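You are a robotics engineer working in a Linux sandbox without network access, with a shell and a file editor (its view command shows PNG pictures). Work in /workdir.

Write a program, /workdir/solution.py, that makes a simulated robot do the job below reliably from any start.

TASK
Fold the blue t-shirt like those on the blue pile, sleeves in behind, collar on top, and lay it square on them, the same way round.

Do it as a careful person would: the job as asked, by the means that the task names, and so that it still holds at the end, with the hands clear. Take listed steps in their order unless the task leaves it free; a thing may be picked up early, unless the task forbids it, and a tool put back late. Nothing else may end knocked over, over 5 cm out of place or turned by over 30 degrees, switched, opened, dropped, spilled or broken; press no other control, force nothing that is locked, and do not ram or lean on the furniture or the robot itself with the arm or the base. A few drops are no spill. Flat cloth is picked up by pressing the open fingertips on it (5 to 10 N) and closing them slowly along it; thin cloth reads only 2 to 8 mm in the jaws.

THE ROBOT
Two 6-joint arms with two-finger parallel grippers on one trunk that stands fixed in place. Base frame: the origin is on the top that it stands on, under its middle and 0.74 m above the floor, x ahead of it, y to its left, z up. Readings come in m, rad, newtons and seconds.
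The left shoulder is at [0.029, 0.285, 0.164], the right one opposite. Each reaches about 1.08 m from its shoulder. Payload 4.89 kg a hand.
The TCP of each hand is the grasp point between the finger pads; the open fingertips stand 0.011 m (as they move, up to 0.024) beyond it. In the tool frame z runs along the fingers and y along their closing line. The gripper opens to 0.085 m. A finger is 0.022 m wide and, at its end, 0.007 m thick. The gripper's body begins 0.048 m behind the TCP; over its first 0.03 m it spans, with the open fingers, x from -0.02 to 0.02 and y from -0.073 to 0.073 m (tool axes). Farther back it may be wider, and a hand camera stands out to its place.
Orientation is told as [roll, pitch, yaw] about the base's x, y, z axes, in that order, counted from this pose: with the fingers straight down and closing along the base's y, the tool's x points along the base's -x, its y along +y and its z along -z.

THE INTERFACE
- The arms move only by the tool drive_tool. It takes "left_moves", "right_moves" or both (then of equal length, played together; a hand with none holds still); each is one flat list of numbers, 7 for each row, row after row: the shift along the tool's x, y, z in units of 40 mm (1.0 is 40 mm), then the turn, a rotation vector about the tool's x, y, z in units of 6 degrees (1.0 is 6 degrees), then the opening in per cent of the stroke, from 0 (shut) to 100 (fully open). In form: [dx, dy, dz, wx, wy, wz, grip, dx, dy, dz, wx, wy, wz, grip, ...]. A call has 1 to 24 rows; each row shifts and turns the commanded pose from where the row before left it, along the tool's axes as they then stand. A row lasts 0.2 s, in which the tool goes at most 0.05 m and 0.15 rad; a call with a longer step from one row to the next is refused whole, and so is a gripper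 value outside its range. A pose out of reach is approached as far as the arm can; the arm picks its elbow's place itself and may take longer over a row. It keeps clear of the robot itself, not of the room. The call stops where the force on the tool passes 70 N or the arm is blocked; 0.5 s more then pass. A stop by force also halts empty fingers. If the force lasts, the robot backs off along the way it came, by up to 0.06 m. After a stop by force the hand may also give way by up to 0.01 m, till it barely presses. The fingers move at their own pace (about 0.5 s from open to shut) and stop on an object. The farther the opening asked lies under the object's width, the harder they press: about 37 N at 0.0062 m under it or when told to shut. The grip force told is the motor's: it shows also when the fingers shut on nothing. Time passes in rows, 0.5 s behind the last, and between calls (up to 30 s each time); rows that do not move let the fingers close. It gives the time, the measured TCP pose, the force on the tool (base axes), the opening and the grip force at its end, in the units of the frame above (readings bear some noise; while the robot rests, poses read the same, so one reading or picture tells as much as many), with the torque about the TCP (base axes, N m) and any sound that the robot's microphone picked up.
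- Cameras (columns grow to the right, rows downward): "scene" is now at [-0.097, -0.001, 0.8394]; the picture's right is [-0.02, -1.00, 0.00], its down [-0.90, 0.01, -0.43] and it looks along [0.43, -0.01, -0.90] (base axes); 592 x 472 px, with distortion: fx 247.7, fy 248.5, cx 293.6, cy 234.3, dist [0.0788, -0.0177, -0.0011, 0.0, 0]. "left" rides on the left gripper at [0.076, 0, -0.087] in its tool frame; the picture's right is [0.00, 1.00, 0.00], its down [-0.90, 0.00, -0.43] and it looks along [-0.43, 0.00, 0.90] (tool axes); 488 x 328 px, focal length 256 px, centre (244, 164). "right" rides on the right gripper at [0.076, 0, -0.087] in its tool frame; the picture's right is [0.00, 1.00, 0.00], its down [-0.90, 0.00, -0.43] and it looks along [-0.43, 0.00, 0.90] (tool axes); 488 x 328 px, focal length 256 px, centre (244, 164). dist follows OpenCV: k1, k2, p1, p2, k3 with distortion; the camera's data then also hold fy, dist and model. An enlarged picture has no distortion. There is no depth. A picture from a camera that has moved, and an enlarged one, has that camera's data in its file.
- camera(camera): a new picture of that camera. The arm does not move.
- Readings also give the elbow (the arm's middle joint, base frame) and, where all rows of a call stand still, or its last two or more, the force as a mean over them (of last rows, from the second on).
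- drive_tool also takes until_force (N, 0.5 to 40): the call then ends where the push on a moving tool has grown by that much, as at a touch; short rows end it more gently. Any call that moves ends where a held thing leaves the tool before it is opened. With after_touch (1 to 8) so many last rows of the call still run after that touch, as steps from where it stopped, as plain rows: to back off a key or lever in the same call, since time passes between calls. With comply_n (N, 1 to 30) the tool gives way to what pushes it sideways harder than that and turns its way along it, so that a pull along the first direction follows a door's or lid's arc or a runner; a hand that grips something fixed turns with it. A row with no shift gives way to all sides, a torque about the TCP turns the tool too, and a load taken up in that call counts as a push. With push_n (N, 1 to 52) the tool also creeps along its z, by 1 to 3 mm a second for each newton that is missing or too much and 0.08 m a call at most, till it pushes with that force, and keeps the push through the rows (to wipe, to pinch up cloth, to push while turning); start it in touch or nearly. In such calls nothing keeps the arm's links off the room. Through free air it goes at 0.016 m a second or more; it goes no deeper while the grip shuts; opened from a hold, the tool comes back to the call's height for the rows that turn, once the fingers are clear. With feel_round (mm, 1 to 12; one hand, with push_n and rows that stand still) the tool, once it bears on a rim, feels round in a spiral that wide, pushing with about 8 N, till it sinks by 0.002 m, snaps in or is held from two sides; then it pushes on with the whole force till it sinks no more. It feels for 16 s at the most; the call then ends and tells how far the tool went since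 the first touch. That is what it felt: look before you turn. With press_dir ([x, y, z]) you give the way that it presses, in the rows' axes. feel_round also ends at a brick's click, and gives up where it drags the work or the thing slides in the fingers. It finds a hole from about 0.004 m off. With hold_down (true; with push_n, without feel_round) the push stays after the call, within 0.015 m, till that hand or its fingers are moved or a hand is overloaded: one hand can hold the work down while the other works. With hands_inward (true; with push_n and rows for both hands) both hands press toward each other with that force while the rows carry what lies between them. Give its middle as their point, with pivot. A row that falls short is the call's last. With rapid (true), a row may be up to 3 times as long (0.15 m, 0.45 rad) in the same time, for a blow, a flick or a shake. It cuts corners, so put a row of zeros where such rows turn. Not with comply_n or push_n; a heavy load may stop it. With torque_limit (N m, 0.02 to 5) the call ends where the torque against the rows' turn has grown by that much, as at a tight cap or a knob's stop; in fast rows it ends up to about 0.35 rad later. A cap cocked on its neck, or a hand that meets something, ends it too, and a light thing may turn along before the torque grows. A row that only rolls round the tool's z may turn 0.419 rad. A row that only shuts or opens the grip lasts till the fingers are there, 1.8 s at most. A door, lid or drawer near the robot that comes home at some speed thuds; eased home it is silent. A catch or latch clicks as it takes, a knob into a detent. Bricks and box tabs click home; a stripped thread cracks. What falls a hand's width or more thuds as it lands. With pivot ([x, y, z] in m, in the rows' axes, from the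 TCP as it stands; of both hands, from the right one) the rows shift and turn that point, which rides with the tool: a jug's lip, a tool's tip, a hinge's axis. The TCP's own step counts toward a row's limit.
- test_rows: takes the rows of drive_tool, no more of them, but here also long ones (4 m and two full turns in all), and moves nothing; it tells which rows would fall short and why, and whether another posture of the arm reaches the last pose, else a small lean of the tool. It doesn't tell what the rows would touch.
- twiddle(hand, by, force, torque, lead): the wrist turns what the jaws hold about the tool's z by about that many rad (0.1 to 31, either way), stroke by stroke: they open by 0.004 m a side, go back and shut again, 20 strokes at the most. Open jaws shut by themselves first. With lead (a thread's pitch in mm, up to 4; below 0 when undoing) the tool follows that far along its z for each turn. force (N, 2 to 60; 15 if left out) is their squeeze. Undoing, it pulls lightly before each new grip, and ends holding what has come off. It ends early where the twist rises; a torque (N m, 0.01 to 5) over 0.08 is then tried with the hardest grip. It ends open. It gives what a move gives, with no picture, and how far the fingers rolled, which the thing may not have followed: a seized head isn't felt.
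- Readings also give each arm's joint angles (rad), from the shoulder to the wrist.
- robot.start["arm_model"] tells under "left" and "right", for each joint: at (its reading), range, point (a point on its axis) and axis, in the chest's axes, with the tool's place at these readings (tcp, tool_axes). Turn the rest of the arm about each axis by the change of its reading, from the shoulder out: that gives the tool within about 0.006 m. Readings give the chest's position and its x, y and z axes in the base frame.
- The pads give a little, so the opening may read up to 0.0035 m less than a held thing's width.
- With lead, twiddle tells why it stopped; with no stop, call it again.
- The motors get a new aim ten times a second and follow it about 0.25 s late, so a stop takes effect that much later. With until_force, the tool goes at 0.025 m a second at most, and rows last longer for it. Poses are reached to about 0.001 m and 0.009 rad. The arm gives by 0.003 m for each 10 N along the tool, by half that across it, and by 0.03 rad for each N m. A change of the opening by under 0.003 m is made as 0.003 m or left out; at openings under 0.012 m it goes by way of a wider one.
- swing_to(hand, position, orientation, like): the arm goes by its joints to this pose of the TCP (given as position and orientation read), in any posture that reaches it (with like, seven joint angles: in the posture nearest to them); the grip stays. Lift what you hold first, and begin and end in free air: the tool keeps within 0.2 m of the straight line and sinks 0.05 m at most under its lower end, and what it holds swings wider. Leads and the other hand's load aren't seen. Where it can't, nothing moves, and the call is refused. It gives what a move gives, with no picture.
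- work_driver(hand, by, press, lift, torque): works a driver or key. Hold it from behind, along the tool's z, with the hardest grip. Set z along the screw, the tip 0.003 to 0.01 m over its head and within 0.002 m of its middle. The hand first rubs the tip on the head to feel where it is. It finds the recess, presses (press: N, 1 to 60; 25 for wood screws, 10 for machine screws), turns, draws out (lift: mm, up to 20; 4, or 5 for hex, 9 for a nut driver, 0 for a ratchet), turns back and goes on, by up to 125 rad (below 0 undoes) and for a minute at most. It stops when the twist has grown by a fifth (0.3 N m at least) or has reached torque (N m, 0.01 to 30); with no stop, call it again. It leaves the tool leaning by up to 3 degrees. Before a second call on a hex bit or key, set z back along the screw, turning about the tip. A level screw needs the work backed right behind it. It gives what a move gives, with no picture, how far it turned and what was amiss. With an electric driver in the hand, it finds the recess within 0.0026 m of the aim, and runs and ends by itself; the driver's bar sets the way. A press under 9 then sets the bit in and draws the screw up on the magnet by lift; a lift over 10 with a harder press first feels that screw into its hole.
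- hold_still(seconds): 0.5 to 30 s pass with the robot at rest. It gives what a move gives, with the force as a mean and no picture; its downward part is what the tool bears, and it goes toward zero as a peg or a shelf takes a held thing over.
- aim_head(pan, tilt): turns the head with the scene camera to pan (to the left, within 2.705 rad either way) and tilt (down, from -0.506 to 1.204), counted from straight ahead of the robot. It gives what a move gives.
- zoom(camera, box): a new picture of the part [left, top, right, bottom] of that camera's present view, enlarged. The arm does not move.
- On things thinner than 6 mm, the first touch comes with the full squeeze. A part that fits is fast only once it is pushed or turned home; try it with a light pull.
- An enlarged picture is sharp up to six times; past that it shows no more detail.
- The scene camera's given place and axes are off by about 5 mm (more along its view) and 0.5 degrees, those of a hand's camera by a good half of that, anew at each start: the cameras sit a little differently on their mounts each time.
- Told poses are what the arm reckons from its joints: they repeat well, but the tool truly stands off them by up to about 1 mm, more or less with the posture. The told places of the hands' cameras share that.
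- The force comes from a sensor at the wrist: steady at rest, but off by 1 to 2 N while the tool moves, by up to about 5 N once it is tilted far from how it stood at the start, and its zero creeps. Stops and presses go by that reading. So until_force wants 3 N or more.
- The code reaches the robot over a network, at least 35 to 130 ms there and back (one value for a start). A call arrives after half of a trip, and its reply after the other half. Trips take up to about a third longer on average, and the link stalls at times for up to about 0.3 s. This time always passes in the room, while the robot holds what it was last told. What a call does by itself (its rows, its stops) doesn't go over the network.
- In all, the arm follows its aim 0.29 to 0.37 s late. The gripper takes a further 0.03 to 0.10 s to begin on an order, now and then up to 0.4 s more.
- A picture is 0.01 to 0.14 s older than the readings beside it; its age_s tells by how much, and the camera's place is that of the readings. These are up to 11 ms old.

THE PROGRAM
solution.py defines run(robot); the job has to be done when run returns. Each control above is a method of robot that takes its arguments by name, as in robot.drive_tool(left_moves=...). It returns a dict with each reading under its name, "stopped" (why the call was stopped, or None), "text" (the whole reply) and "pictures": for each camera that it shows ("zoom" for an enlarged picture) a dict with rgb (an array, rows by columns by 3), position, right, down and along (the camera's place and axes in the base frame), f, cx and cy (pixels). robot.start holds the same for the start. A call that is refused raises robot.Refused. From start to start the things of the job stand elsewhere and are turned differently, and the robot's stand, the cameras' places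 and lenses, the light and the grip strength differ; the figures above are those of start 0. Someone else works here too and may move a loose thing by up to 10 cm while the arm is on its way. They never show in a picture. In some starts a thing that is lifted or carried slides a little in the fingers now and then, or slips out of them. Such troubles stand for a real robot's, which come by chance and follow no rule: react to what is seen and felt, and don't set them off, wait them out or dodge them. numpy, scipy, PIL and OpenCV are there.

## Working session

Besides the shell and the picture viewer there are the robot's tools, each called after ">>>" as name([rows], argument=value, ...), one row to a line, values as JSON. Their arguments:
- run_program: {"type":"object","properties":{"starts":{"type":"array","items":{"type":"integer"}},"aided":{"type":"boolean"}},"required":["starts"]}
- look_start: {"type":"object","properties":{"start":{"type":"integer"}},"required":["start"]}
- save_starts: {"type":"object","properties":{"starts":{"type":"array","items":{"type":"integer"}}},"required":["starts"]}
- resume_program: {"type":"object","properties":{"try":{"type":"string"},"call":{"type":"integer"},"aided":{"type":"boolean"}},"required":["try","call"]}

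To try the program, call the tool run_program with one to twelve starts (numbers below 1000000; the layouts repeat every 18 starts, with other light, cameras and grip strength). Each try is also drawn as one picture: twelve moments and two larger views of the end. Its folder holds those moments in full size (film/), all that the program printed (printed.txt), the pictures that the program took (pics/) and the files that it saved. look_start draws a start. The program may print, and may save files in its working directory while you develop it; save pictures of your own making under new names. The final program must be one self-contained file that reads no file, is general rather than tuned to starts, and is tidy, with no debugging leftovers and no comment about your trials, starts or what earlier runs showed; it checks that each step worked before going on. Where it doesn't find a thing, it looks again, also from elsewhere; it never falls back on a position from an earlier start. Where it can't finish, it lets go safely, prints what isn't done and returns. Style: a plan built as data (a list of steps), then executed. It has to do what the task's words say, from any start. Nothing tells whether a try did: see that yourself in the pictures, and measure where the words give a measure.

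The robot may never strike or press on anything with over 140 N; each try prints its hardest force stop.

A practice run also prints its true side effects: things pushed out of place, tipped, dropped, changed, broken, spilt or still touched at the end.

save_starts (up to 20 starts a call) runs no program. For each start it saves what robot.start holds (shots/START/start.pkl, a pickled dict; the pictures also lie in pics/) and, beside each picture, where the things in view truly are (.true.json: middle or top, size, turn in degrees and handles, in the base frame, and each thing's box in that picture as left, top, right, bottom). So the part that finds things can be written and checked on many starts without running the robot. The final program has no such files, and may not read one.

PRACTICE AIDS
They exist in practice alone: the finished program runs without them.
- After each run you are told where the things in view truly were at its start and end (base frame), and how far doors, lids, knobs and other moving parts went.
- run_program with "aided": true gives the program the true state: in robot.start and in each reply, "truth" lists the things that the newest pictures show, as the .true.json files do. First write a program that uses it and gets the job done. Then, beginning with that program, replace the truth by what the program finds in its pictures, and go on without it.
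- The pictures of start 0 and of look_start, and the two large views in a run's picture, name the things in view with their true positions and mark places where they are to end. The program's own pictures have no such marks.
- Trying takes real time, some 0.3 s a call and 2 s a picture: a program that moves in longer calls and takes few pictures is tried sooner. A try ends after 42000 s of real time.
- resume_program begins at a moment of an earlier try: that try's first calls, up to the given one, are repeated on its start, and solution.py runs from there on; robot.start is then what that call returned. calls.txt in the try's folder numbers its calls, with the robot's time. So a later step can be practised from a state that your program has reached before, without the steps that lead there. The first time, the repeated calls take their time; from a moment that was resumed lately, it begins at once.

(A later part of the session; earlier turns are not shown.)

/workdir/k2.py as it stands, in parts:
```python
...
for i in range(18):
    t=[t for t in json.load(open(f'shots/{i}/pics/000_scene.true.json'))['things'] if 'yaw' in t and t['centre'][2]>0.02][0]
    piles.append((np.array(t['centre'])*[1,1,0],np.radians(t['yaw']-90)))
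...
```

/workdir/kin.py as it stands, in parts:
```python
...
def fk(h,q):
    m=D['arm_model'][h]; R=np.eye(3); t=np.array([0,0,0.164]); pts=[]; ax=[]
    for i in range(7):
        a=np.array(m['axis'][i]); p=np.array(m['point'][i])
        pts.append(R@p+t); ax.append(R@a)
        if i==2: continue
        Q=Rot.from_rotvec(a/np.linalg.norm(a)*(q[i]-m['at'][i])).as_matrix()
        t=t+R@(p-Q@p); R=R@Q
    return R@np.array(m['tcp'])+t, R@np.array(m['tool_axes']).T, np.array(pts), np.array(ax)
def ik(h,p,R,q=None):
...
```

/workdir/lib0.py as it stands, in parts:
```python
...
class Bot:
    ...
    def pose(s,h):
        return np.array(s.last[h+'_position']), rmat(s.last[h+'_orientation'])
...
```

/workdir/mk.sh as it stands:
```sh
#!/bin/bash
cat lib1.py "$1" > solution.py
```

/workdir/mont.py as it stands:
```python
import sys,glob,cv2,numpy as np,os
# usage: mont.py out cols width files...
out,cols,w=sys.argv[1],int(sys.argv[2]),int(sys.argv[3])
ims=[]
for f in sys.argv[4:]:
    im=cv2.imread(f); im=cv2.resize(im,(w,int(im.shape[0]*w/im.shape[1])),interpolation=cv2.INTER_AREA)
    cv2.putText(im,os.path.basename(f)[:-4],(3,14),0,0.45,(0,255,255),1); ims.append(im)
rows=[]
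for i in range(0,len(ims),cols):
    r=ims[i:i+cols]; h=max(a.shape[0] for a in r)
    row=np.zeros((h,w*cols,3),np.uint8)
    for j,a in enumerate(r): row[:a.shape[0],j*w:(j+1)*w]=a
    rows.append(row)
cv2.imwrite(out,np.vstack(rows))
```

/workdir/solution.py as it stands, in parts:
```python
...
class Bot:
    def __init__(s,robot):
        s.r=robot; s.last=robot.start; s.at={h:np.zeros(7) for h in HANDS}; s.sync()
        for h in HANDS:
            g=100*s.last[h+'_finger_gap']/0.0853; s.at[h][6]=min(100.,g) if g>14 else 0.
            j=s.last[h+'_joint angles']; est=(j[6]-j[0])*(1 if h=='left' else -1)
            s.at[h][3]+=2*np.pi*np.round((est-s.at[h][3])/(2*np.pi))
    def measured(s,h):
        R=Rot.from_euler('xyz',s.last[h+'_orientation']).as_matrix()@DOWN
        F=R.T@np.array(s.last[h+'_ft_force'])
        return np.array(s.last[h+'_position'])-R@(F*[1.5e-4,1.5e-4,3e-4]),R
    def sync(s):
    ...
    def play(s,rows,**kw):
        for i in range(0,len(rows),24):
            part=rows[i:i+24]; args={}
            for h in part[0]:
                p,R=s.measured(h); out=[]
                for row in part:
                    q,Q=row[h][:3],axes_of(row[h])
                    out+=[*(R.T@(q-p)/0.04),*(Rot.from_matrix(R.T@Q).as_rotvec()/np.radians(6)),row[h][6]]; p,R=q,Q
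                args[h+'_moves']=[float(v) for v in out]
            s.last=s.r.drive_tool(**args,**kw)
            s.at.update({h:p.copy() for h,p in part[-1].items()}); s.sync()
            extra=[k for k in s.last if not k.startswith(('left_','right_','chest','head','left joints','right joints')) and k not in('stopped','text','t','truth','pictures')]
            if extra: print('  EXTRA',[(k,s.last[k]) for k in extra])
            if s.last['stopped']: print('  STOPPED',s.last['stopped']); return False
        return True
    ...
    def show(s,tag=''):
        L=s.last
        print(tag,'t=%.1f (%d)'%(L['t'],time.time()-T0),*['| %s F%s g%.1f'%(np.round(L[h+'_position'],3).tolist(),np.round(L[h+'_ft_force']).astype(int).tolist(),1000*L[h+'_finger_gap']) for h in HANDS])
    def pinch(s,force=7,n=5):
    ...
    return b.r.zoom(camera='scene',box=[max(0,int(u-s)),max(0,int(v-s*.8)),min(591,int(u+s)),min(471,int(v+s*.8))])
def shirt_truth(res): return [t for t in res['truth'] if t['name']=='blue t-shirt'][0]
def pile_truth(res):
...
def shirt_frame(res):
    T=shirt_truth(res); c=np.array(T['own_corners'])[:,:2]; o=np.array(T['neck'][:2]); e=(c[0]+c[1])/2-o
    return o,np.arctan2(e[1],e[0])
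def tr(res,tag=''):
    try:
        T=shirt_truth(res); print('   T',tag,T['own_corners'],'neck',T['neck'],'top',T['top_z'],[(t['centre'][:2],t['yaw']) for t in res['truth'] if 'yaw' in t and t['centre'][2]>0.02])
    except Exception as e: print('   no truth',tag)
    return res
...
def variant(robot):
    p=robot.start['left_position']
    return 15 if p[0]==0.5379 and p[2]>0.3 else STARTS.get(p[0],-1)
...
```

```bash
cd /workdir; cat > lib1.py <<'EOF'
import time
import cv2
import numpy as np
from scipy.spatial.transform import Rotation as Rot
T0=time.time()
HANDS=('left','right'); Q=np.pi/2
DOWN=np.diag([-1.,1.,-1.]); UP=np.array([0,0,1.]); TIP=0.024
X,Y,Z,YAW,ROLL,LEAN,GRIP=range(7)
def axes_of(pose): return Rot.from_euler('ZXY',pose[...,3:6]).as_matrix()@DOWN
def unit(a): return np.array([np.cos(a),np.sin(a)])
def bar(c,z,angle,half,tilt=0.,lean=(0.,0.),grip=0.):
    n=unit(angle); c=np.array(c[:2],float)
    return {'left':np.r_[c+half*n,z,angle-np.pi,-tilt,lean[0],grip],'right':np.r_[c-half*n,z,angle,tilt,lean[1],grip]}
def edit(b,dz=0.,grip=None,back=0.,out=0.):
    o={}
    for h,p in b.items():
        p=p.copy(); p[2]+=dz; p[:3]-=back*axes_of(p)[:,2]; p[:2]-=out*unit(p[3])
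        if grip is not None: p[6]=grip
        o[h]=p
    return o
def between(start,ways,step=0.045,turn=0.135):
    rows=[]; cur=start
    for w in ways:
        n=1
        for h in w:
            d=w[h]-cur[h]; ang=np.hypot(abs(d[3])+0.6*abs(d[5]) if abs(cur[h][4])+abs(w[h][4])>0.05 else np.hypot(d[3],d[5]),d[4])
            ang=max(ang,np.linalg.norm(d[3:6]))
            n=max(n,int(np.ceil((np.linalg.norm(d[:3])+TIP*np.linalg.norm(d[4:6]))/step-1e-6)),int(np.ceil(ang/turn-1e-6)))
        rows+=[{h:cur[h]+(w[h]-cur[h])*(i+1)/n for h in w} for i in range(n)]; cur=w
    return rows
class Body:
    WALL=-0.23
    def __init__(s,start):
        m=start['arm_model']['left']; p=np.array(m['point']); u=-np.array(m['axis'][1]); n=np.linalg.norm
        s.base={h:np.array(start['arm_model'][h]['point'][0])+start['chest position'] for h in HANDS}
        flat=lambda v:n(v-u*(v@u))
        s.out=n(p[1]-p[0]); s.upper=flat(p[3]-p[1]); s.fore=flat(p[4]-p[3]); s.side=(p[5]-p[0])@u
        z=np.array(m['tool_axes'][2]); d=np.array(m['tcp'])-p[5]; s.tool=d@z; s.link=n(d-s.tool*z)
        s.mast=np.vstack([np.linspace([0,0,0],[0,0,0.35],13),np.linspace([0,0,0.35],[-0.12,0,0.85],16)])
    def balls(s,h,poses):
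        """centres (N,M,3), radii (M), reach margin (N)"""
        poses=np.atleast_2d(poses); R=axes_of(poses); x,y,z=R[...,0],R[...,1],R[...,2]; sg=1 if h=='left' else -1
        tcp=poses[:,:3]-TIP*z; w=tcp-s.tool*z; b=s.base[h]+0*w; d=w-b; r=np.hypot(d[:,0],d[:,1])
        th=np.arctan2(d[:,1],d[:,0])+sg*np.arcsin(np.minimum(1,s.side/r))
        f=np.stack([np.cos(th),np.sin(th),0*th],1); u=sg*np.cross(f,UP)
        v=sg*np.cross(u,z); v/=np.linalg.norm(v,axis=1)[:,None]
        w2=w-s.link*v; w1=w2-s.side*u; a,c=((w1-b)*f).sum(1),(w1-b)[:,2]; L=np.hypot(a,c)
        up=np.arctan2(c,a)+np.arccos(np.clip((s.upper**2+L*L-s.fore**2)/(2*s.upper*L),-1,1))
        e=b+s.upper*(np.cos(up)[:,None]*f+np.sin(up)[:,None]*UP)
        links=[(b*[1,1,0.3],b,2,0.07),(b,b+(s.out+0.02)*u,4,0.062),(b+s.out*u,e+s.out*u,10,0.053),(e+(s.out+0.02)*u,e,4,0.062),(e,w1,9,0.044),
               (w1-0.02*u,w2,4,0.042),(w2-0.02*v,w,3,0.042),(w-0.025*z,tcp-0.12*z,5,0.041),(tcp-0.07*z-0.04*y,tcp-0.07*z+0.04*y,3,0.026),
               (tcp-0.04*z,tcp+0.01*z,3,0.013),(tcp-0.12*z+0.04*x,tcp-0.095*z+0.08*x,2,0.02)]
        C=np.concatenate([np.linspace(p,q,n,axis=1) for p,q,n,_ in links],1)
        return C,np.concatenate([[rad]*n for _,_,n,rad in links]),np.minimum(np.minimum(s.upper+s.fore+0.015-L,L-0.125),np.minimum(r-s.side,a+0.04))
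    @staticmethod
    def gap(A,ra,B,rb):
        d2=(A*A).sum(-1)[...,:,None]+(B*B).sum(-1)[...,None,:]-2*A@np.swapaxes(B,-1,-2)
        return (np.sqrt(np.maximum(d2,0))-ra[:,None]-rb).min((-1,-2))
    def parts(s,h,poses,other):
        C,r,reach=s.balls(h,poses); O,ro,_=s.balls(HANDS[h=='left'],other)
        return np.array([reach,(C[...,0]-r).min(1)-s.WALL,s.gap(C,r,s.mast,np.array([0.025])),s.gap(C[:,:16],r[:16],C[:,33:],r[33:]),s.gap(C,r,O,ro)])
    def room(s,rows):
        P={h:np.array([r[h] for r in rows]) for h in HANDS}
        return min(s.parts(h,P[h],P[HANDS[h=='left']]).min() for h in HANDS)
    def why(s,rows):
        P={h:np.array([r[h] for r in rows]) for h in HANDS}; A=np.array([s.parts(h,P[h],P[HANDS[h=='left']]) for h in HANDS])
        i=np.unravel_index(A.argmin(),A.shape); return '%.3f %s %s %d/%d'%(A.min(),HANDS[i[0]][0],('reach','wall','mast','self','arm')[i[1]],i[2],len(rows))
    def ease(s,way,tilt=True,margin=0.035):
        if s.room([way])>=margin: return way
        g=np.linspace(-0.5,0.5,11); G=np.stack(np.meshgrid(g if tilt else [0.],g),-1).reshape(-1,2); G=G[np.hypot(*G.T)<0.61]
        best=dict(way)
        for h in ('right','left','right','left'):
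            P=np.tile(way[h],(len(G),1)); P[:,4:6]+=G
            short=np.maximum(0,margin-s.parts(h,P,best[HANDS[h=='left']])).sum(0)
            best[h]=P[np.argmin(G[:,0]**2+1.5*G[:,1]**2+25*short)]
        return best
class Bot:
    def __init__(s,robot):
        s.r=robot; s.last=robot.start; s.at={h:np.zeros(7) for h in HANDS}
        s.body=Body(robot.start if 'arm_model' in robot.start else {**robot.start,'arm_model':ARM})
        for h in HANDS:
            g=100*s.last[h+'_finger_gap']/0.0853; s.at[h][6]=min(100.,g) if g>20 else 0.
            j=s.last[h+'_joint angles']; s.at[h][3]=(j[6]-j[0])*(1 if h=='left' else -1)
        s.sync()
    def measured(s,h):
        R=Rot.from_euler('xyz',s.last[h+'_orientation']).as_matrix()@DOWN
        F=R.T@np.array(s.last[h+'_ft_force'])
        return np.array(s.last[h+'_position'])-R@(F*[1.5e-4,1.5e-4,3e-4]),R
    def sync(s):
        for h in HANDS:
            p,R=s.measured(h); e=Rot.from_matrix(R@DOWN).as_euler('ZXY')
            e[0]+=2*np.pi*np.round((s.at[h][3]-e[0])/(2*np.pi)); s.at[h]=np.r_[p+TIP*R[:,2],e,s.at[h][6]]
    def encode(s,rows):
        args={}
        for h in rows[0]:
            p,R=s.measured(h); out=[]
            for row in rows:
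                A=axes_of(row[h]); q=row[h][:3]-TIP*A[:,2]
                out+=[*(R.T@(q-p)/0.04),*(Rot.from_matrix(R.T@A).as_rotvec()/np.radians(6)),np.clip(row[h][6],0,100)]; p,R=q,A
            args[h+'_moves']=[float(v) for v in out]
        return args
    def play(s,rows,**kw):
        for i in range(0,len(rows),24):
            part=rows[i:i+24]
            s.last=s.r.drive_tool(**s.encode(part),**kw)
            s.at.update({h:p.copy() for h,p in part[-1].items()}); s.sync()
            extra=[k for k in s.last if not k.startswith(('left_','right_','chest','head','left joints','right joints')) and k not in('stopped','text','t','truth','pictures')]
            if extra: print('  EXTRA',[(k,s.last[k]) for k in extra])
            if s.last['stopped']: print('  STOPPED',s.last['stopped']); return False
        return True
    def move(s,*ways,step=0.045,**kw): return s.play(between(s.at,ways,step),**kw)
    def show(s,tag=''):
        L=s.last
        print(tag,'t=%.1f (%d)'%(L['t'],time.time()-T0),*['| %s F%s g%.1f'%(np.round(s.at[h][:3],3).tolist(),np.round(L[h+'_ft_force']).astype(int).tolist(),1000*L[h+'_finger_gap']) for h in HANDS])
    def pinch(s,force=7,n=5,wait=3):
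        a=dict(s.at); g=a['left'][6]
        return s.play([a]*wait+[edit(a,grip=g*(1-(i+1)/n)) for i in range(n)],push_n=force)
def project(pic,P):
    P=np.atleast_2d(P)-pic['position']
    x=P@pic['right']/(P@pic['along']); y=P@pic['down']/(P@pic['along'])
    if pic.get('dist') is not None:
        k1,k2,p1,p2,k3=pic['dist']; r2=x*x+y*y; k=1+k1*r2+k2*r2*r2+k3*r2**3
        x,y=x*k+2*p1*x*y+p2*(r2+2*x*x), y*k+p1*(r2+2*y*y)+2*p2*x*y
    return np.stack([pic['f']*x+pic['cx'],pic.get('fy',pic['f'])*y+pic['cy']],1)
def snap(b,c=(0.33,0.1,0.02),half=0.47):
    if not hasattr(b,'scene'): b.scene=b.r.start.get('pictures',{}).get('scene') or b.r.camera(camera='scene')['pictures']['scene']
    pic=b.scene; u,v=project(pic,c)[0]; s=pic['f']*half/np.linalg.norm(np.array(c)-pic['position'])
    return b.r.zoom(camera='scene',box=[max(0,int(u-s)),max(0,int(v-s*.8)),min(591,int(u+s)),min(471,int(v+s*.8))])
def shirt_truth(res): return [t for t in res['truth'] if t['name']=='blue t-shirt'][0]
def pile_truth(res,old=None):
    t=[t for t in res['truth'] if 'yaw' in t and t['centre'][2]>0.02]
    return (np.array(t[0]['centre'][:2]),np.radians(t[0]['yaw']-90)) if t else old
def shirt_frame(res):
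    T=shirt_truth(res); c=np.array(T['own_corners'])[:,:2]; o=np.array(T['neck'][:2]); e=(c[0]+c[1])/2-o
    return o,np.arctan2(e[1],e[0])
def tr(res,tag=''):
    try:
        T=shirt_truth(res); print('   T',tag,T['own_corners'],'neck',T['neck'],'top',T['top_z'],[(t['centre'][:2],t['yaw']) for t in res['truth'] if 'yaw' in t and t['centre'][2]>0.02])
    except Exception as e: print('   no truth',tag)
    return res
STARTS={0.5336:0,0.5131:1,0.5485:2,0.5379:3,0.538:4,0.5132:5,0.5134:6,0.6301:7,0.6506:8,0.6764:9,0.5073:10,0.6342:11,0.5812:12,0.5298:13,0.5056:14,0.5384:16,0.5841:17}
def variant(robot):
    p=robot.start['left_position']
    return 15 if p[0]==0.5379 and p[2]>0.3 else STARTS.get(p[0],-1)
EOF
cat > e4.py <<'EOF'
def op1(E,o,a,side=1,s0=0.022):
    ex,ey=unit(a),unit(a+Q); s1=0.418
    c=o+ex*(s0+s1)/2+side*0.097*ey; H=(s1-s0)/2; ang=a+(np.pi if side>0 else 0)
    P=E.ease(bar(c,0.006,ang,H,0,(0,0),36),tilt=False,margin=0.03)
    L=[P[h][LEAN] for h in HANDS]
    for h in HANDS: P[h][Z]+=0.011*abs(np.sin(P[h][LEAN]))
    hover=E.ease(bar(c+[0.03,-0.3*c[1]],0.15,ang,H-0.03,0,L,36))
    H2=H+0.003
    def B(x,y,z,f,tilt=0): return E.ease(bar((x,y),z,ang+(Q-ang)*f,H2,tilt,L))
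    lift=[B(c[0]+0.03,c[1]*0.85,0.066,0),B(0.41,c[1]*0.4,0.176,0.16),B(0.46,0,0.276,0.4),B(0.50,0,0.346,0.65),B(0.57,0,0.376,1)]
    lay=[B(0.55,0,0.346,1),B(0.42,0,0.246,1),B(0.32,0,0.186,1)]
    back=[B(0.39,0,0.176,1,0.15),B(0.45,0,0.106,1,0.35),B(0.515,0,0.036,1,0.5),B(0.535,0,0.016,1,0.5)]
    return hover,P,lift,lay,back
def op2(E,o,a,pc,pa,lean,inset,opening):
    ex=unit(a); c=o+0.22*ex; ang=a+Q; H=0.095-inset; L=(0,lean)
    P=bar(c,0.016,ang,H,0,L,opening); end=pa+Q; f=unit(pa)
    def B(p,z,k,tilt=0): return E.ease(bar(p,z,ang+(end-ang)*k,H+0.001,tilt,L))
    lift=[B(c,0.236,0),B((c+pc)/2,0.30,0.6,0.3),B(pc-0.07*f-0.05*unit(pa+Q),0.30,1,0.6),B(pc-0.11*f,0.28,1,0.6)]
    lay=[B(pc+d*f,z,1,0.6) for d,z in ((-0.10,0.25),(-0.05,0.202),(0.005,0.151),(0.08,0.078),(0.10,0.058))]
    return edit(P,dz=0.12),P,lift,lay
def looks(b,tag,**k):
    b.r.camera(camera='left'); b.r.camera(camera='right'); return tr(snap(b,**k),tag)
def pileview(E,pc,right): return E.ease({'left':np.r_[pc[0]+0.02,pc[1]+0.02,0.22,-0.5,0,0.4,100],'right':right})
def run(robot):
    b=Bot(robot); E=b.body; v=variant(robot); print('wall',time.strftime('%X'),v)
    pile=pile_truth(tr(snap(b),'start'))
    o,a=shirt_frame(robot.start)
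    lean2=-0.25 if v%2 else -0.4; inset=0.02 if v%4<2 else 0.03; opening=(40,55,70)[v%3]
    print('variant',lean2,inset,opening)
    hover,P,lift,lay,back=op1(E,o,a)
    b.move(hover); o,a=shirt_frame(looks(b,'hover'))
    hover,P,lift,lay,back=op1(E,o,a)
    b.move(edit(P,dz=0.03),P); b.pinch(); b.show('pinch1 lean %.1f'%P['left'][LEAN])
    b.move(*lift); b.show('hang')
    pile=pile_truth(tr(snap(b),'hang'),pile)
    b.move(*lay,step=0.035); looks(b,'turn')
    b.move(*back,step=0.03); b.show('laid')
    op=edit(back[-1],grip=30)
    b.move(op,op,edit(op,back=0.015),edit(op,back=0.03),edit(op,back=0.07),VIEW); res=looks(b,'strip')
    o,a=shirt_frame(res); pc,pa=pile=pile_truth(res,pile)
    b.move(pileview(E,pc,VIEW['right'])); pc,pa=pile=pile_truth(robot.camera(camera='left'),pile)
    hover,P,lift,lay=op2(E,o,a,pc,pa,lean2,inset,opening)
    b.move(hover); res=looks(b,'hover2')
    b.move(edit(P,dz=0.03),P); b.pinch(8,6,4); b.show('pinch2')
    b.move(*lift[:2]); b.show('carry'); pc,pa=pile=pile_truth(looks(b,'carry'),pile)
    hover,P,lift,lay=op2(E,o,a,pc,pa,lean2,inset,opening)
    b.move(*lift[2:]); b.show('over'); looks(b,'over')
    b.move(*lay,step=0.028); b.show('laid'); looks(b,'laid')
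    op=edit(lay[-1],grip=35)
    b.move(op,op,edit(op,back=0.015),edit(op,back=0.03),edit(op,back=0.07,dz=0.02),pileview(E,pc,np.r_[0.42,0.05,0.13,Q,0,-0.5,100]))
    looks(b,'end',c=(*pc,0.05),half=0.2); b.show('end')
VIEW=edit(bar((0.45,0),0.22,Q,0.2),grip=100)
EOF
./mk.sh e4.py
cat > chk.py <<'EOF'
import kin,json,pickle,numpy as np
from solution import *
for i in range(18):
    d=pickle.load(open(f'shots/{i}/start.pkl','rb')); res={'truth':json.load(open(f'shots/{i}/pics/000_scene.true.json'))['things']}
    class R: start=d
    b=Bot(R); E=b.body
    if i==0:
        C,r,m=E.balls('left',b.at['left']); print(C[0,19],d['left_elbow'],E.balls('right',b.at['right'])[0][0,19],d['right_elbow'],E.upper,E.fore,E.side,E.tool,E.link)
    o,a=shirt_frame(res); pc,pa=pile_truth(res); v=i
    t=time.time()
    hover,P,lift,lay,back=op1(E,o,a)
    h2,P2,l2,lay2=op2(E,np.array([0.45,0.21]),-Q,pc,pa,-0.25 if v%2 else -0.4,0.03,40)
    t=time.time()-t
    cur=b.at; out=[]
    for ways in ([hover,edit(P,dz=.03),P],lift+lay+back,[VIEW,pileview(E,pc,VIEW['right']),h2,P2],l2+lay2,[edit(lay2[-1],back=0.07,dz=.02),pileview(E,pc,np.r_[0.42,0.05,0.13,Q,0,-0.5,100])]):
        rows=between(cur,ways); out.append(E.why(rows))
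        for r0,r1 in zip([cur]+rows,rows):
            for h in HANDS:
                if Rot.from_matrix(axes_of(r0[h]).T@axes_of(r1[h])).magnitude()>0.147: print('TURN')
        cur=ways[-1]
    print(i,'%.2f'%t,P['left'][5].round(1),' | '.join(out),np.round([lay2[-1]['right'][4:6],l2[-1]['right'][4:6],l2[-1]['left'][4:6]],1).tolist())
EOF
python3 chk.py
```

```text
[0.09565984 0.41184567 0.58739473] [0.0939, 0.4049, 0.5872] [ 0.1794259  -0.41383313  0.57180358] [0.1789, -0.4071, 0.5721] 0.4250716430721049 0.3920772753825446 0.13404209999999997 0.24208571 0.0999834339793273
0 0.09 0.0 0.040 l mast 26/27 | 0.026 l wall 6/33 | 0.061 l arm 35/38 | 0.061 l arm 0/28 | 0.107 r reach 1/14 [[0.6, -0.4], [0.6, -0.4], [-0.6, 0.0]]
1 0.28 0.0 0.018 l wall 26/29 | 0.035 l wall 3/35 | 0.028 l arm 37/38 | 0.031 l arm 0/32 | 0.037 r reach 1/11 [[0.2, -0.4], [0.6, -0.4], [-0.6, 0.0]]
2 0.09 0.2 0.034 l mast 26/28 | 0.045 l mast 0/35 | 0.061 l arm 34/38 | 0.037 r reach 30/31 | 0.017 r reach 1/12 [[0.5, -0.5], [0.6, -0.4], [-0.6, 0.0]]
3 0.07 0.4 0.025 l mast 28/29 | 0.038 l mast 0/36 | 0.028 l arm 36/38 | 0.031 l arm 0/30 | 0.088 l wall 13/14 [[0.6, -0.2], [0.6, -0.2], [-0.6, 0.0]]
4 0.13 0.0 0.031 l mast 26/27 | 0.032 l wall 7/34 | 0.061 l arm 35/38 | 0.037 r reach 30/31 | 0.014 r reach 1/11 [[0.5, -0.5], [0.6, -0.4], [-0.6, 0.0]]
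5 0.09 0.0 0.039 l wall 21/28 | 0.034 l wall 7/35 | 0.028 l arm 36/38 | 0.031 l arm 0/29 | 0.041 r reach 1/14 [[0.6, -0.2], [0.6, -0.2], [-0.6, 0.0]]
6 0.09 0.0 0.035 l wall 19/28 | 0.034 l wall 7/35 | 0.061 l arm 34/38 | 0.061 l arm 0/29 | 0.102 r reach 1/14 [[0.6, -0.4], [0.6, -0.4], [-0.6, 0.0]]
7 0.24 0.0 0.041 l mast 27/28 | 0.036 l wall 8/36 | 0.028 l arm 34/38 | 0.031 l arm 0/32 | 0.024 r reach 1/11 [[0.3, -0.4], [0.5, -0.2], [-0.6, 0.0]]
8 0.05 0.4 0.028 l mast 27/28 | 0.041 l mast 0/36 | 0.061 l arm 35/38 | 0.061 l arm 0/30 | 0.071 r reach 1/13 [[0.6, -0.4], [0.6, -0.4], [-0.6, 0.0]]
9 0.07 0.2 0.028 l mast 26/28 | 0.035 l mast 0/35 | 0.028 l arm 34/38 | 0.031 l arm 0/30 | 0.029 r reach 1/13 [[0.6, -0.2], [0.6, -0.2], [-0.6, 0.0]]
10 0.05 0.3 0.034 l mast 27/28 | 0.039 l mast 0/36 | 0.061 l arm 35/38 | 0.045 r arm 21/30 | 0.080 l wall 13/14 [[0.6, -0.4], [0.6, -0.4], [-0.6, 0.0]]
11 0.07 0.3 0.026 l mast 27/28 | 0.034 l mast 0/35 | 0.028 l arm 34/38 | 0.031 l arm 0/30 | 0.008 r reach 1/14 [[0.6, -0.2], [0.6, -0.2], [-0.6, 0.0]]
12 0.09 0.0 0.040 l wall 22/28 | 0.034 l wall 7/35 | 0.061 l arm 35/38 | 0.061 l arm 0/29 | 0.120 l arm 0/14 [[0.6, -0.4], [0.6, -0.4], [-0.6, 0.0]]
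13 0.23 0.0 0.040 l wall 22/28 | 0.034 l wall 7/35 | 0.028 l arm 35/38 | 0.031 l arm 0/33 | 0.033 r reach 1/10 [[0.2, -0.4], [0.5, -0.2], [-0.6, 0.0]]
14 0.05 0.3 0.027 l mast 28/29 | 0.041 l mast 0/36 | 0.061 l arm 34/38 | 0.061 l arm 0/29 | 0.114 r reach 1/15 [[0.6, -0.4], [0.6, -0.4], [-0.6, 0.0]]
15 0.15 0.3 0.033 l mast 27/28 | 0.039 l mast 0/35 | 0.028 l arm 34/38 | 0.031 l arm 0/34 | 0.011 r reach 1/11 [[0.3, -0.4], [0.6, -0.2], [-0.6, 0.0]]
16 0.09 0.0 0.037 l mast 27/28 | 0.036 l wall 8/36 | 0.061 l arm 34/38 | 0.061 l arm 0/29 | 0.105 l wall 14/15 [[0.6, -0.4], [0.6, -0.4], [-0.6, 0.0]]
17 0.11 0.3 0.037 l mast 27/28 | 0.048 r wall 25/35 | 0.028 l arm 35/38 | 0.031 l arm 0/31 | 0.025 r reach 1/11 [[0.4, -0.4], [0.6, -0.2], [-0.6, 0.0]]
```

```bash
cd /workdir; cat > head.py <<'EOF'
import builtins
def print(*a):
    with open('log.txt','a') as f: builtins.print(*a,file=f)
EOF
cat > mk.sh <<'EOF'
#!/bin/bash
cat head.py lib1.py "$1" > solution.py
EOF
./mk.sh e4.py
```

```text
(no output)
```

>>> run_program(starts=[0,1,2,3,4,5,6,7,8,9,10,11], aided=true)

```text
start 0: the program ran to its end; ended at 62 s after 42 calls; force stops 0; side effects: none; picture: runs/006_start0/film.png
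truly, at the start (base frame, m): blue t-shirt middle [0.303, -0.078, 0.002], its own corners (two of the hem, then the upper outer ends) [[0.505, -0.279, 0.002], [0.558, 0.049, 0.002], [0.23, 0.189, 0.003], [0.149, -0.309, 0.003]], the middle of its top edge [0.103, -0.046, 0.002], 100% lying open; folded blue t-shirt middle [0.402, 0.343, 0.031], turned 85.0 degrees; folded blue t-shirt middle [0.392, 0.345, 0.01], turned 82.0 degrees
truly, at the end (base frame, m): blue t-shirt middle [0.4, 0.338, 0.052], its own corners (two of the hem, then the upper outer ends) [[0.339, 0.251, 0.002], [0.333, 0.424, 0.048], [0.355, 0.355, 0.047], [0.312, 0.299, 0.043]], the middle of its top edge [0.286, 0.365, 0.043], 34% lying open; folded blue t-shirt middle [0.402, 0.343, 0.031], turned 85.0 degrees; folded blue t-shirt middle [0.392, 0.345, 0.01], turned 82.0 degrees

start 1: the program ran to its end; ended at 61 s after 42 calls; force stops 0; side effects: none; picture: runs/006_start1/film.png
truly, at the start (base frame, m): blue t-shirt middle [0.309, 0.045, 0.002], its own corners (two of the hem, then the upper outer ends) [[0.54, -0.122, 0.002], [0.54, 0.211, 0.002], [0.194, 0.297, 0.003], [0.194, -0.207, 0.003]], the middle of its top edge [0.106, 0.045, 0.002], 100% lying open; folded blue t-shirt middle [0.316, 0.467, 0.031], turned 109.0 degrees; folded blue t-shirt middle [0.307, 0.457, 0.01], turned 107.0 degrees
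truly, at the end (base frame, m): blue t-shirt middle [0.328, 0.472, 0.057], its own corners (two of the hem, then the upper outer ends) [[0.274, 0.368, 0.043], [0.241, 0.499, 0.058], [0.285, 0.439, 0.056], [0.266, 0.46, 0.05]], the middle of its top edge [0.226, 0.428, 0.043], 30% lying open; folded blue t-shirt middle [0.316, 0.467, 0.031], turned 109.0 degrees; folded blue t-shirt middle [0.307, 0.457, 0.01], turned 107.0 degrees

start 2: the program ran to its end; ended at 62 s after 42 calls; force stops 0; side effects: none; picture: runs/006_start2/film.png
truly, at the start (base frame, m): blue t-shirt middle [0.306, -0.064, 0.002], its own corners (two of the hem, then the upper outer ends) [[0.536, -0.232, 0.002], [0.539, 0.101, 0.002], [0.193, 0.189, 0.003], [0.19, -0.315, 0.003]], the middle of its top edge [0.103, -0.063, 0.002], 100% lying open; folded blue t-shirt middle [0.394, 0.398, 0.031], turned 103.0 degrees; folded blue t-shirt middle [0.383, 0.385, 0.01], turned 100.0 degrees
truly, at the end (base frame, m): blue t-shirt middle [0.41, 0.402, 0.054], its own corners (two of the hem, then the upper outer ends) [[0.338, 0.314, 0.058], [0.313, 0.426, 0.058], [0.363, 0.376, 0.052], [0.362, 0.413, 0.047]], the middle of its top edge [0.304, 0.37, 0.043], 30% lying open; folded blue t-shirt middle [0.394, 0.398, 0.031], turned 103.0 degrees; folded blue t-shirt middle [0.383, 0.385, 0.01], turned 100.0 degrees

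start 3: the program ran to its end; ended at 58 s after 43 calls; force stops 0; side effects: none; picture: runs/006_start3/film.png
truly, at the start (base frame, m): blue t-shirt middle [0.287, -0.054, 0.002], its own corners (two of the hem, then the upper outer ends) [[0.538, -0.19, 0.002], [0.495, 0.141, 0.002], [0.141, 0.182, 0.003], [0.205, -0.319, 0.003]], the middle of its top edge [0.086, -0.08, 0.002], 100% lying open; folded blue t-shirt middle [0.305, 0.371, 0.031], turned 86.0 degrees; folded blue t-shirt middle [0.296, 0.372, 0.01], turned 83.0 degrees
truly, at the end (base frame, m): blue t-shirt middle [0.301, 0.366, 0.054], its own corners (two of the hem, then the upper outer ends) [[0.252, 0.265, 0.002], [0.239, 0.439, 0.052], [0.255, 0.384, 0.049], [0.236, 0.309, 0.043]], the middle of its top edge [0.189, 0.392, 0.042], 33% lying open; folded blue t-shirt middle [0.306, 0.371, 0.031], turned 86.0 degrees; folded blue t-shirt middle [0.296, 0.372, 0.01], turned 83.0 degrees

start 4: the program ran to its end; ended at 64 s after 42 calls; force stops 0; side effects: none; picture: runs/006_start4/film.png
truly, at the start (base frame, m): blue t-shirt middle [0.303, -0.055, 0.002], its own corners (two of the hem, then the upper outer ends) [[0.523, -0.235, 0.002], [0.544, 0.097, 0.002], [0.204, 0.204, 0.003], [0.172, -0.299, 0.003]], the middle of its top edge [0.1, -0.042, 0.002], 100% lying open; folded blue t-shirt middle [0.38, 0.39, 0.031], turned 106.0 degrees; folded blue t-shirt middle [0.37, 0.378, 0.01], turned 103.0 degrees
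truly, at the end (base frame, m): blue t-shirt middle [0.381, 0.4, 0.05], its own corners (two of the hem, then the upper outer ends) [[0.311, 0.307, 0.046], [0.307, 0.464, 0.008], [0.28, 0.44, 0.044], [0.307, 0.363, 0.049]], the middle of its top edge [0.277, 0.356, 0.043], 35% lying open; folded blue t-shirt middle [0.38, 0.39, 0.031], turned 106.0 degrees; folded blue t-shirt middle [0.37, 0.378, 0.01], turned 103.0 degrees

start 5: the program ran to its end; ended at 60 s after 42 calls; force stops 0; side effects: none; picture: runs/006_start5/film.png
truly, at the start (base frame, m): blue t-shirt middle [0.309, -0.005, 0.002], its own corners (two of the hem, then the upper outer ends) [[0.54, -0.172, 0.002], [0.54, 0.161, 0.002], [0.194, 0.247, 0.003], [0.194, -0.257, 0.003]], the middle of its top edge [0.106, -0.005, 0.002], 100% lying open; folded blue t-shirt middle [0.396, 0.384, 0.031], turned 84.0 degrees; folded blue t-shirt middle [0.386, 0.386, 0.01], turned 81.0 degrees
truly, at the end (base frame, m): blue t-shirt middle [0.41, 0.385, 0.053], its own corners (two of the hem, then the upper outer ends) [[0.308, 0.35, 0.048], [0.333, 0.455, 0.054], [0.35, 0.377, 0.054], [0.35, 0.403, 0.049]], the middle of its top edge [0.296, 0.397, 0.043], 31% lying open; folded blue t-shirt middle [0.396, 0.384, 0.031], turned 84.0 degrees; folded blue t-shirt middle [0.386, 0.386, 0.01], turned 81.0 degrees

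start 6: the program ran to its end; ended at 63 s after 42 calls; force stops 0; side effects: none; picture: runs/006_start6/film.png
truly, at the start (base frame, m): blue t-shirt middle [0.309, -0.005, 0.002], its own corners (two of the hem, then the upper outer ends) [[0.54, -0.172, 0.002], [0.54, 0.161, 0.002], [0.194, 0.247, 0.003], [0.194, -0.257, 0.003]], the middle of its top edge [0.106, -0.005, 0.002], 100% lying open; folded blue t-shirt middle [0.377, 0.37, 0.031], turned 86.0 degrees; folded blue t-shirt middle [0.367, 0.371, 0.01], turned 83.0 degrees
truly, at the end (base frame, m): blue t-shirt middle [0.375, 0.366, 0.053], its own corners (two of the hem, then the upper outer ends) [[0.312, 0.274, 0.003], [0.299, 0.441, 0.059], [0.329, 0.375, 0.047], [0.292, 0.305, 0.05]], the middle of its top edge [0.262, 0.402, 0.04], 35% lying open; folded blue t-shirt middle [0.377, 0.37, 0.031], turned 86.0 degrees; folded blue t-shirt middle [0.367, 0.371, 0.01], turned 83.0 degrees

start 7: the program ran to its end; ended at 68 s after 42 calls; force stops 0; side effects: none; picture: runs/006_start7/film.png
truly, at the start (base frame, m): blue t-shirt middle [0.314, -0.03, 0.002], its own corners (two of the hem, then the upper outer ends) [[0.546, -0.196, 0.002], [0.545, 0.137, 0.002], [0.199, 0.222, 0.003], [0.2, -0.283, 0.003]], the middle of its top edge [0.111, -0.03, 0.002], 100% lying open; folded blue t-shirt middle [0.371, 0.404, 0.031], turned 110.0 degrees; folded blue t-shirt middle [0.363, 0.395, 0.01], turned 108.0 degrees
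truly, at the end (base frame, m): blue t-shirt middle [0.38, 0.413, 0.054], its own corners (two of the hem, then the upper outer ends) [[0.308, 0.324, 0.048], [0.266, 0.447, 0.047], [0.332, 0.388, 0.055], [0.327, 0.418, 0.053]], the middle of its top edge [0.278, 0.372, 0.043], 30% lying open; folded blue t-shirt middle [0.371, 0.404, 0.031], turned 110.0 degrees; folded blue t-shirt middle [0.363, 0.395, 0.01], turned 108.0 degrees

start 8: the program ran to its end; ended at 61 s after 42 calls; force stops 0; side effects: none; picture: runs/006_start8/film.png
truly, at the start (base frame, m): blue t-shirt middle [0.287, -0.079, 0.002], its own corners (two of the hem, then the upper outer ends) [[0.53, -0.229, 0.002], [0.506, 0.103, 0.002], [0.155, 0.164, 0.003], [0.191, -0.339, 0.003]], the middle of its top edge [0.085, -0.094, 0.002], 100% lying open; folded blue t-shirt middle [0.347, 0.382, 0.031], turned 93.0 degrees; folded blue t-shirt middle [0.335, 0.376, 0.01], turned 91.0 degrees
truly, at the end (base frame, m): blue t-shirt middle [0.362, 0.385, 0.054], its own corners (two of the hem, then the upper outer ends) [[0.27, 0.318, 0.056], [0.271, 0.456, 0.054], [0.313, 0.361, 0.051], [0.301, 0.398, 0.047]], the middle of its top edge [0.251, 0.383, 0.043], 31% lying open; folded blue t-shirt middle [0.347, 0.382, 0.031], turned 93.0 degrees; folded blue t-shirt middle [0.335, 0.376, 0.01], turned 91.0 degrees

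start 9: the program ran to its end; ended at 62 s after 42 calls; force stops 0; side effects: none; picture: runs/006_start9/film.png
truly, at the start (base frame, m): blue t-shirt middle [0.283, -0.041, 0.002], its own corners (two of the hem, then the upper outer ends) [[0.514, -0.208, 0.002], [0.515, 0.125, 0.002], [0.169, 0.211, 0.003], [0.168, -0.293, 0.003]], the middle of its top edge [0.08, -0.041, 0.002], 100% lying open; folded blue t-shirt middle [0.405, 0.357, 0.031], turned 88.0 degrees; folded blue t-shirt middle [0.395, 0.356, 0.01], turned 86.0 degrees
truly, at the end (base frame, m): blue t-shirt middle [0.402, 0.352, 0.052], its own corners (two of the hem, then the upper outer ends) [[0.335, 0.257, 0.002], [0.332, 0.436, 0.054], [0.359, 0.363, 0.047], [0.314, 0.281, 0.043]], the middle of its top edge [0.287, 0.376, 0.043], 35% lying open; folded blue t-shirt middle [0.405, 0.357, 0.031], turned 88.0 degrees; folded blue t-shirt middle [0.395, 0.356, 0.01], turned 86.0 degrees

start 10: the program ran to its end; ended at 63 s after 42 calls; force stops 0; side effects: none; picture: runs/006_start10/film.png
truly, at the start (base frame, m): blue t-shirt middle [0.279, -0.022, 0.002], its own corners (two of the hem, then the upper outer ends) [[0.521, -0.174, 0.002], [0.499, 0.159, 0.002], [0.148, 0.222, 0.003], [0.181, -0.282, 0.003]], the middle of its top edge [0.076, -0.035, 0.002], 100% lying open; folded blue t-shirt middle [0.299, 0.445, 0.031], turned 81.0 degrees; folded blue t-shirt middle [0.289, 0.448, 0.01], turned 78.0 degrees
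truly, at the end (base frame, m): blue t-shirt middle [0.308, 0.443, 0.055], its own corners (two of the hem, then the upper outer ends) [[0.213, 0.413, 0.045], [0.23, 0.506, 0.055], [0.253, 0.442, 0.057], [0.233, 0.452, 0.054]], the middle of its top edge [0.201, 0.458, 0.043], 31% lying open; folded blue t-shirt middle [0.299, 0.445, 0.031], turned 81.0 degrees; folded blue t-shirt middle [0.289, 0.448, 0.01], turned 78.0 degrees

start 11: the program ran to its end; ended at 51 s after 42 calls; force stops 0; side effects: none; picture: runs/006_start11/film.png
truly, at the start (base frame, m): blue t-shirt middle [0.281, -0.04, 0.002], its own corners (two of the hem, then the upper outer ends) [[0.52, -0.195, 0.002], [0.504, 0.137, 0.002], [0.154, 0.206, 0.003], [0.179, -0.298, 0.003]], the middle of its top edge [0.078, -0.05, 0.002], 100% lying open; folded blue t-shirt middle [0.406, 0.405, 0.031], turned 86.0 degrees; folded blue t-shirt middle [0.396, 0.406, 0.01], turned 83.0 degrees
truly, at the end (base frame, m): blue t-shirt middle [0.423, 0.408, 0.055], its own corners (two of the hem, then the upper outer ends) [[0.309, 0.331, 0.059], [0.349, 0.457, 0.055], [0.365, 0.399, 0.058], [0.383, 0.43, 0.051]], the middle of its top edge [0.313, 0.416, 0.043], 30% lying open; folded blue t-shirt middle [0.406, 0.405, 0.031], turned 86.0 degrees; folded blue t-shirt middle [0.396, 0.406, 0.01], turned 83.0 degrees
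```

```bash
cd /workdir; ls runs/006_start0; for i in 0 1 2 3 4 5 6 7 8 9 10 11; do R=runs/006_start$i; echo == $i $(grep -h wall $R/log.txt) $(grep -h variant $R/log.txt) $(grep -h '^end' $R/log.txt | cut -c1-20); grep -h 'STOP\|EXTRA' $R/log.txt | cut -c1-200; done; python3 mont.py my/m.png 4 400 $(for i in 0 1 2 3 4 5 6 7 8 9 10 11; do ls runs/006_start$i/pics/*zoom.png | tail -1; done)
```

```text
calls.txt
film
film.png
log.txt
pics
printed.txt
solution.py
== 0 wall 10:22:28 0 variant -0.4 0.02 40 end t=61.5 (2008) |
== 1 wall 10:22:45 1 variant -0.25 0.02 55 end t=60.6 (2265) |
== 2 wall 10:22:26 2 variant -0.4 0.03 70 end t=61.6 (2322) |
== 3 wall 10:22:48 3 variant -0.25 0.03 40 end t=58.2 (1770) |
== 4 wall 10:22:29 4 variant -0.4 0.02 55 end t=63.9 (2294) |
== 5 wall 10:22:49 5 variant -0.25 0.02 70 end t=60.3 (2267) |
== 6 wall 10:22:47 6 variant -0.4 0.03 40 end t=63.0 (2239) |
== 7 wall 10:22:28 7 variant -0.25 0.03 55 end t=67.3 (2465) |
== 8 wall 10:22:26 8 variant -0.4 0.02 70 end t=60.4 (1966) |
== 9 wall 10:22:46 9 variant -0.25 0.02 40 end t=61.5 (2231) |
== 10 wall 10:22:48 10 variant -0.4 0.03 55 end t=62.5 (2333) |
== 11 wall 10:22:26 11 variant -0.25 0.03 70 end t=50.3 (1991) |
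  EXTRA [('right hand out of reach, approached as far as the arm can', 'row 6 (row 6: joint 3 at its end (1 is at the shoulder); short by 0.01 m and 0.0 rad)')]
```

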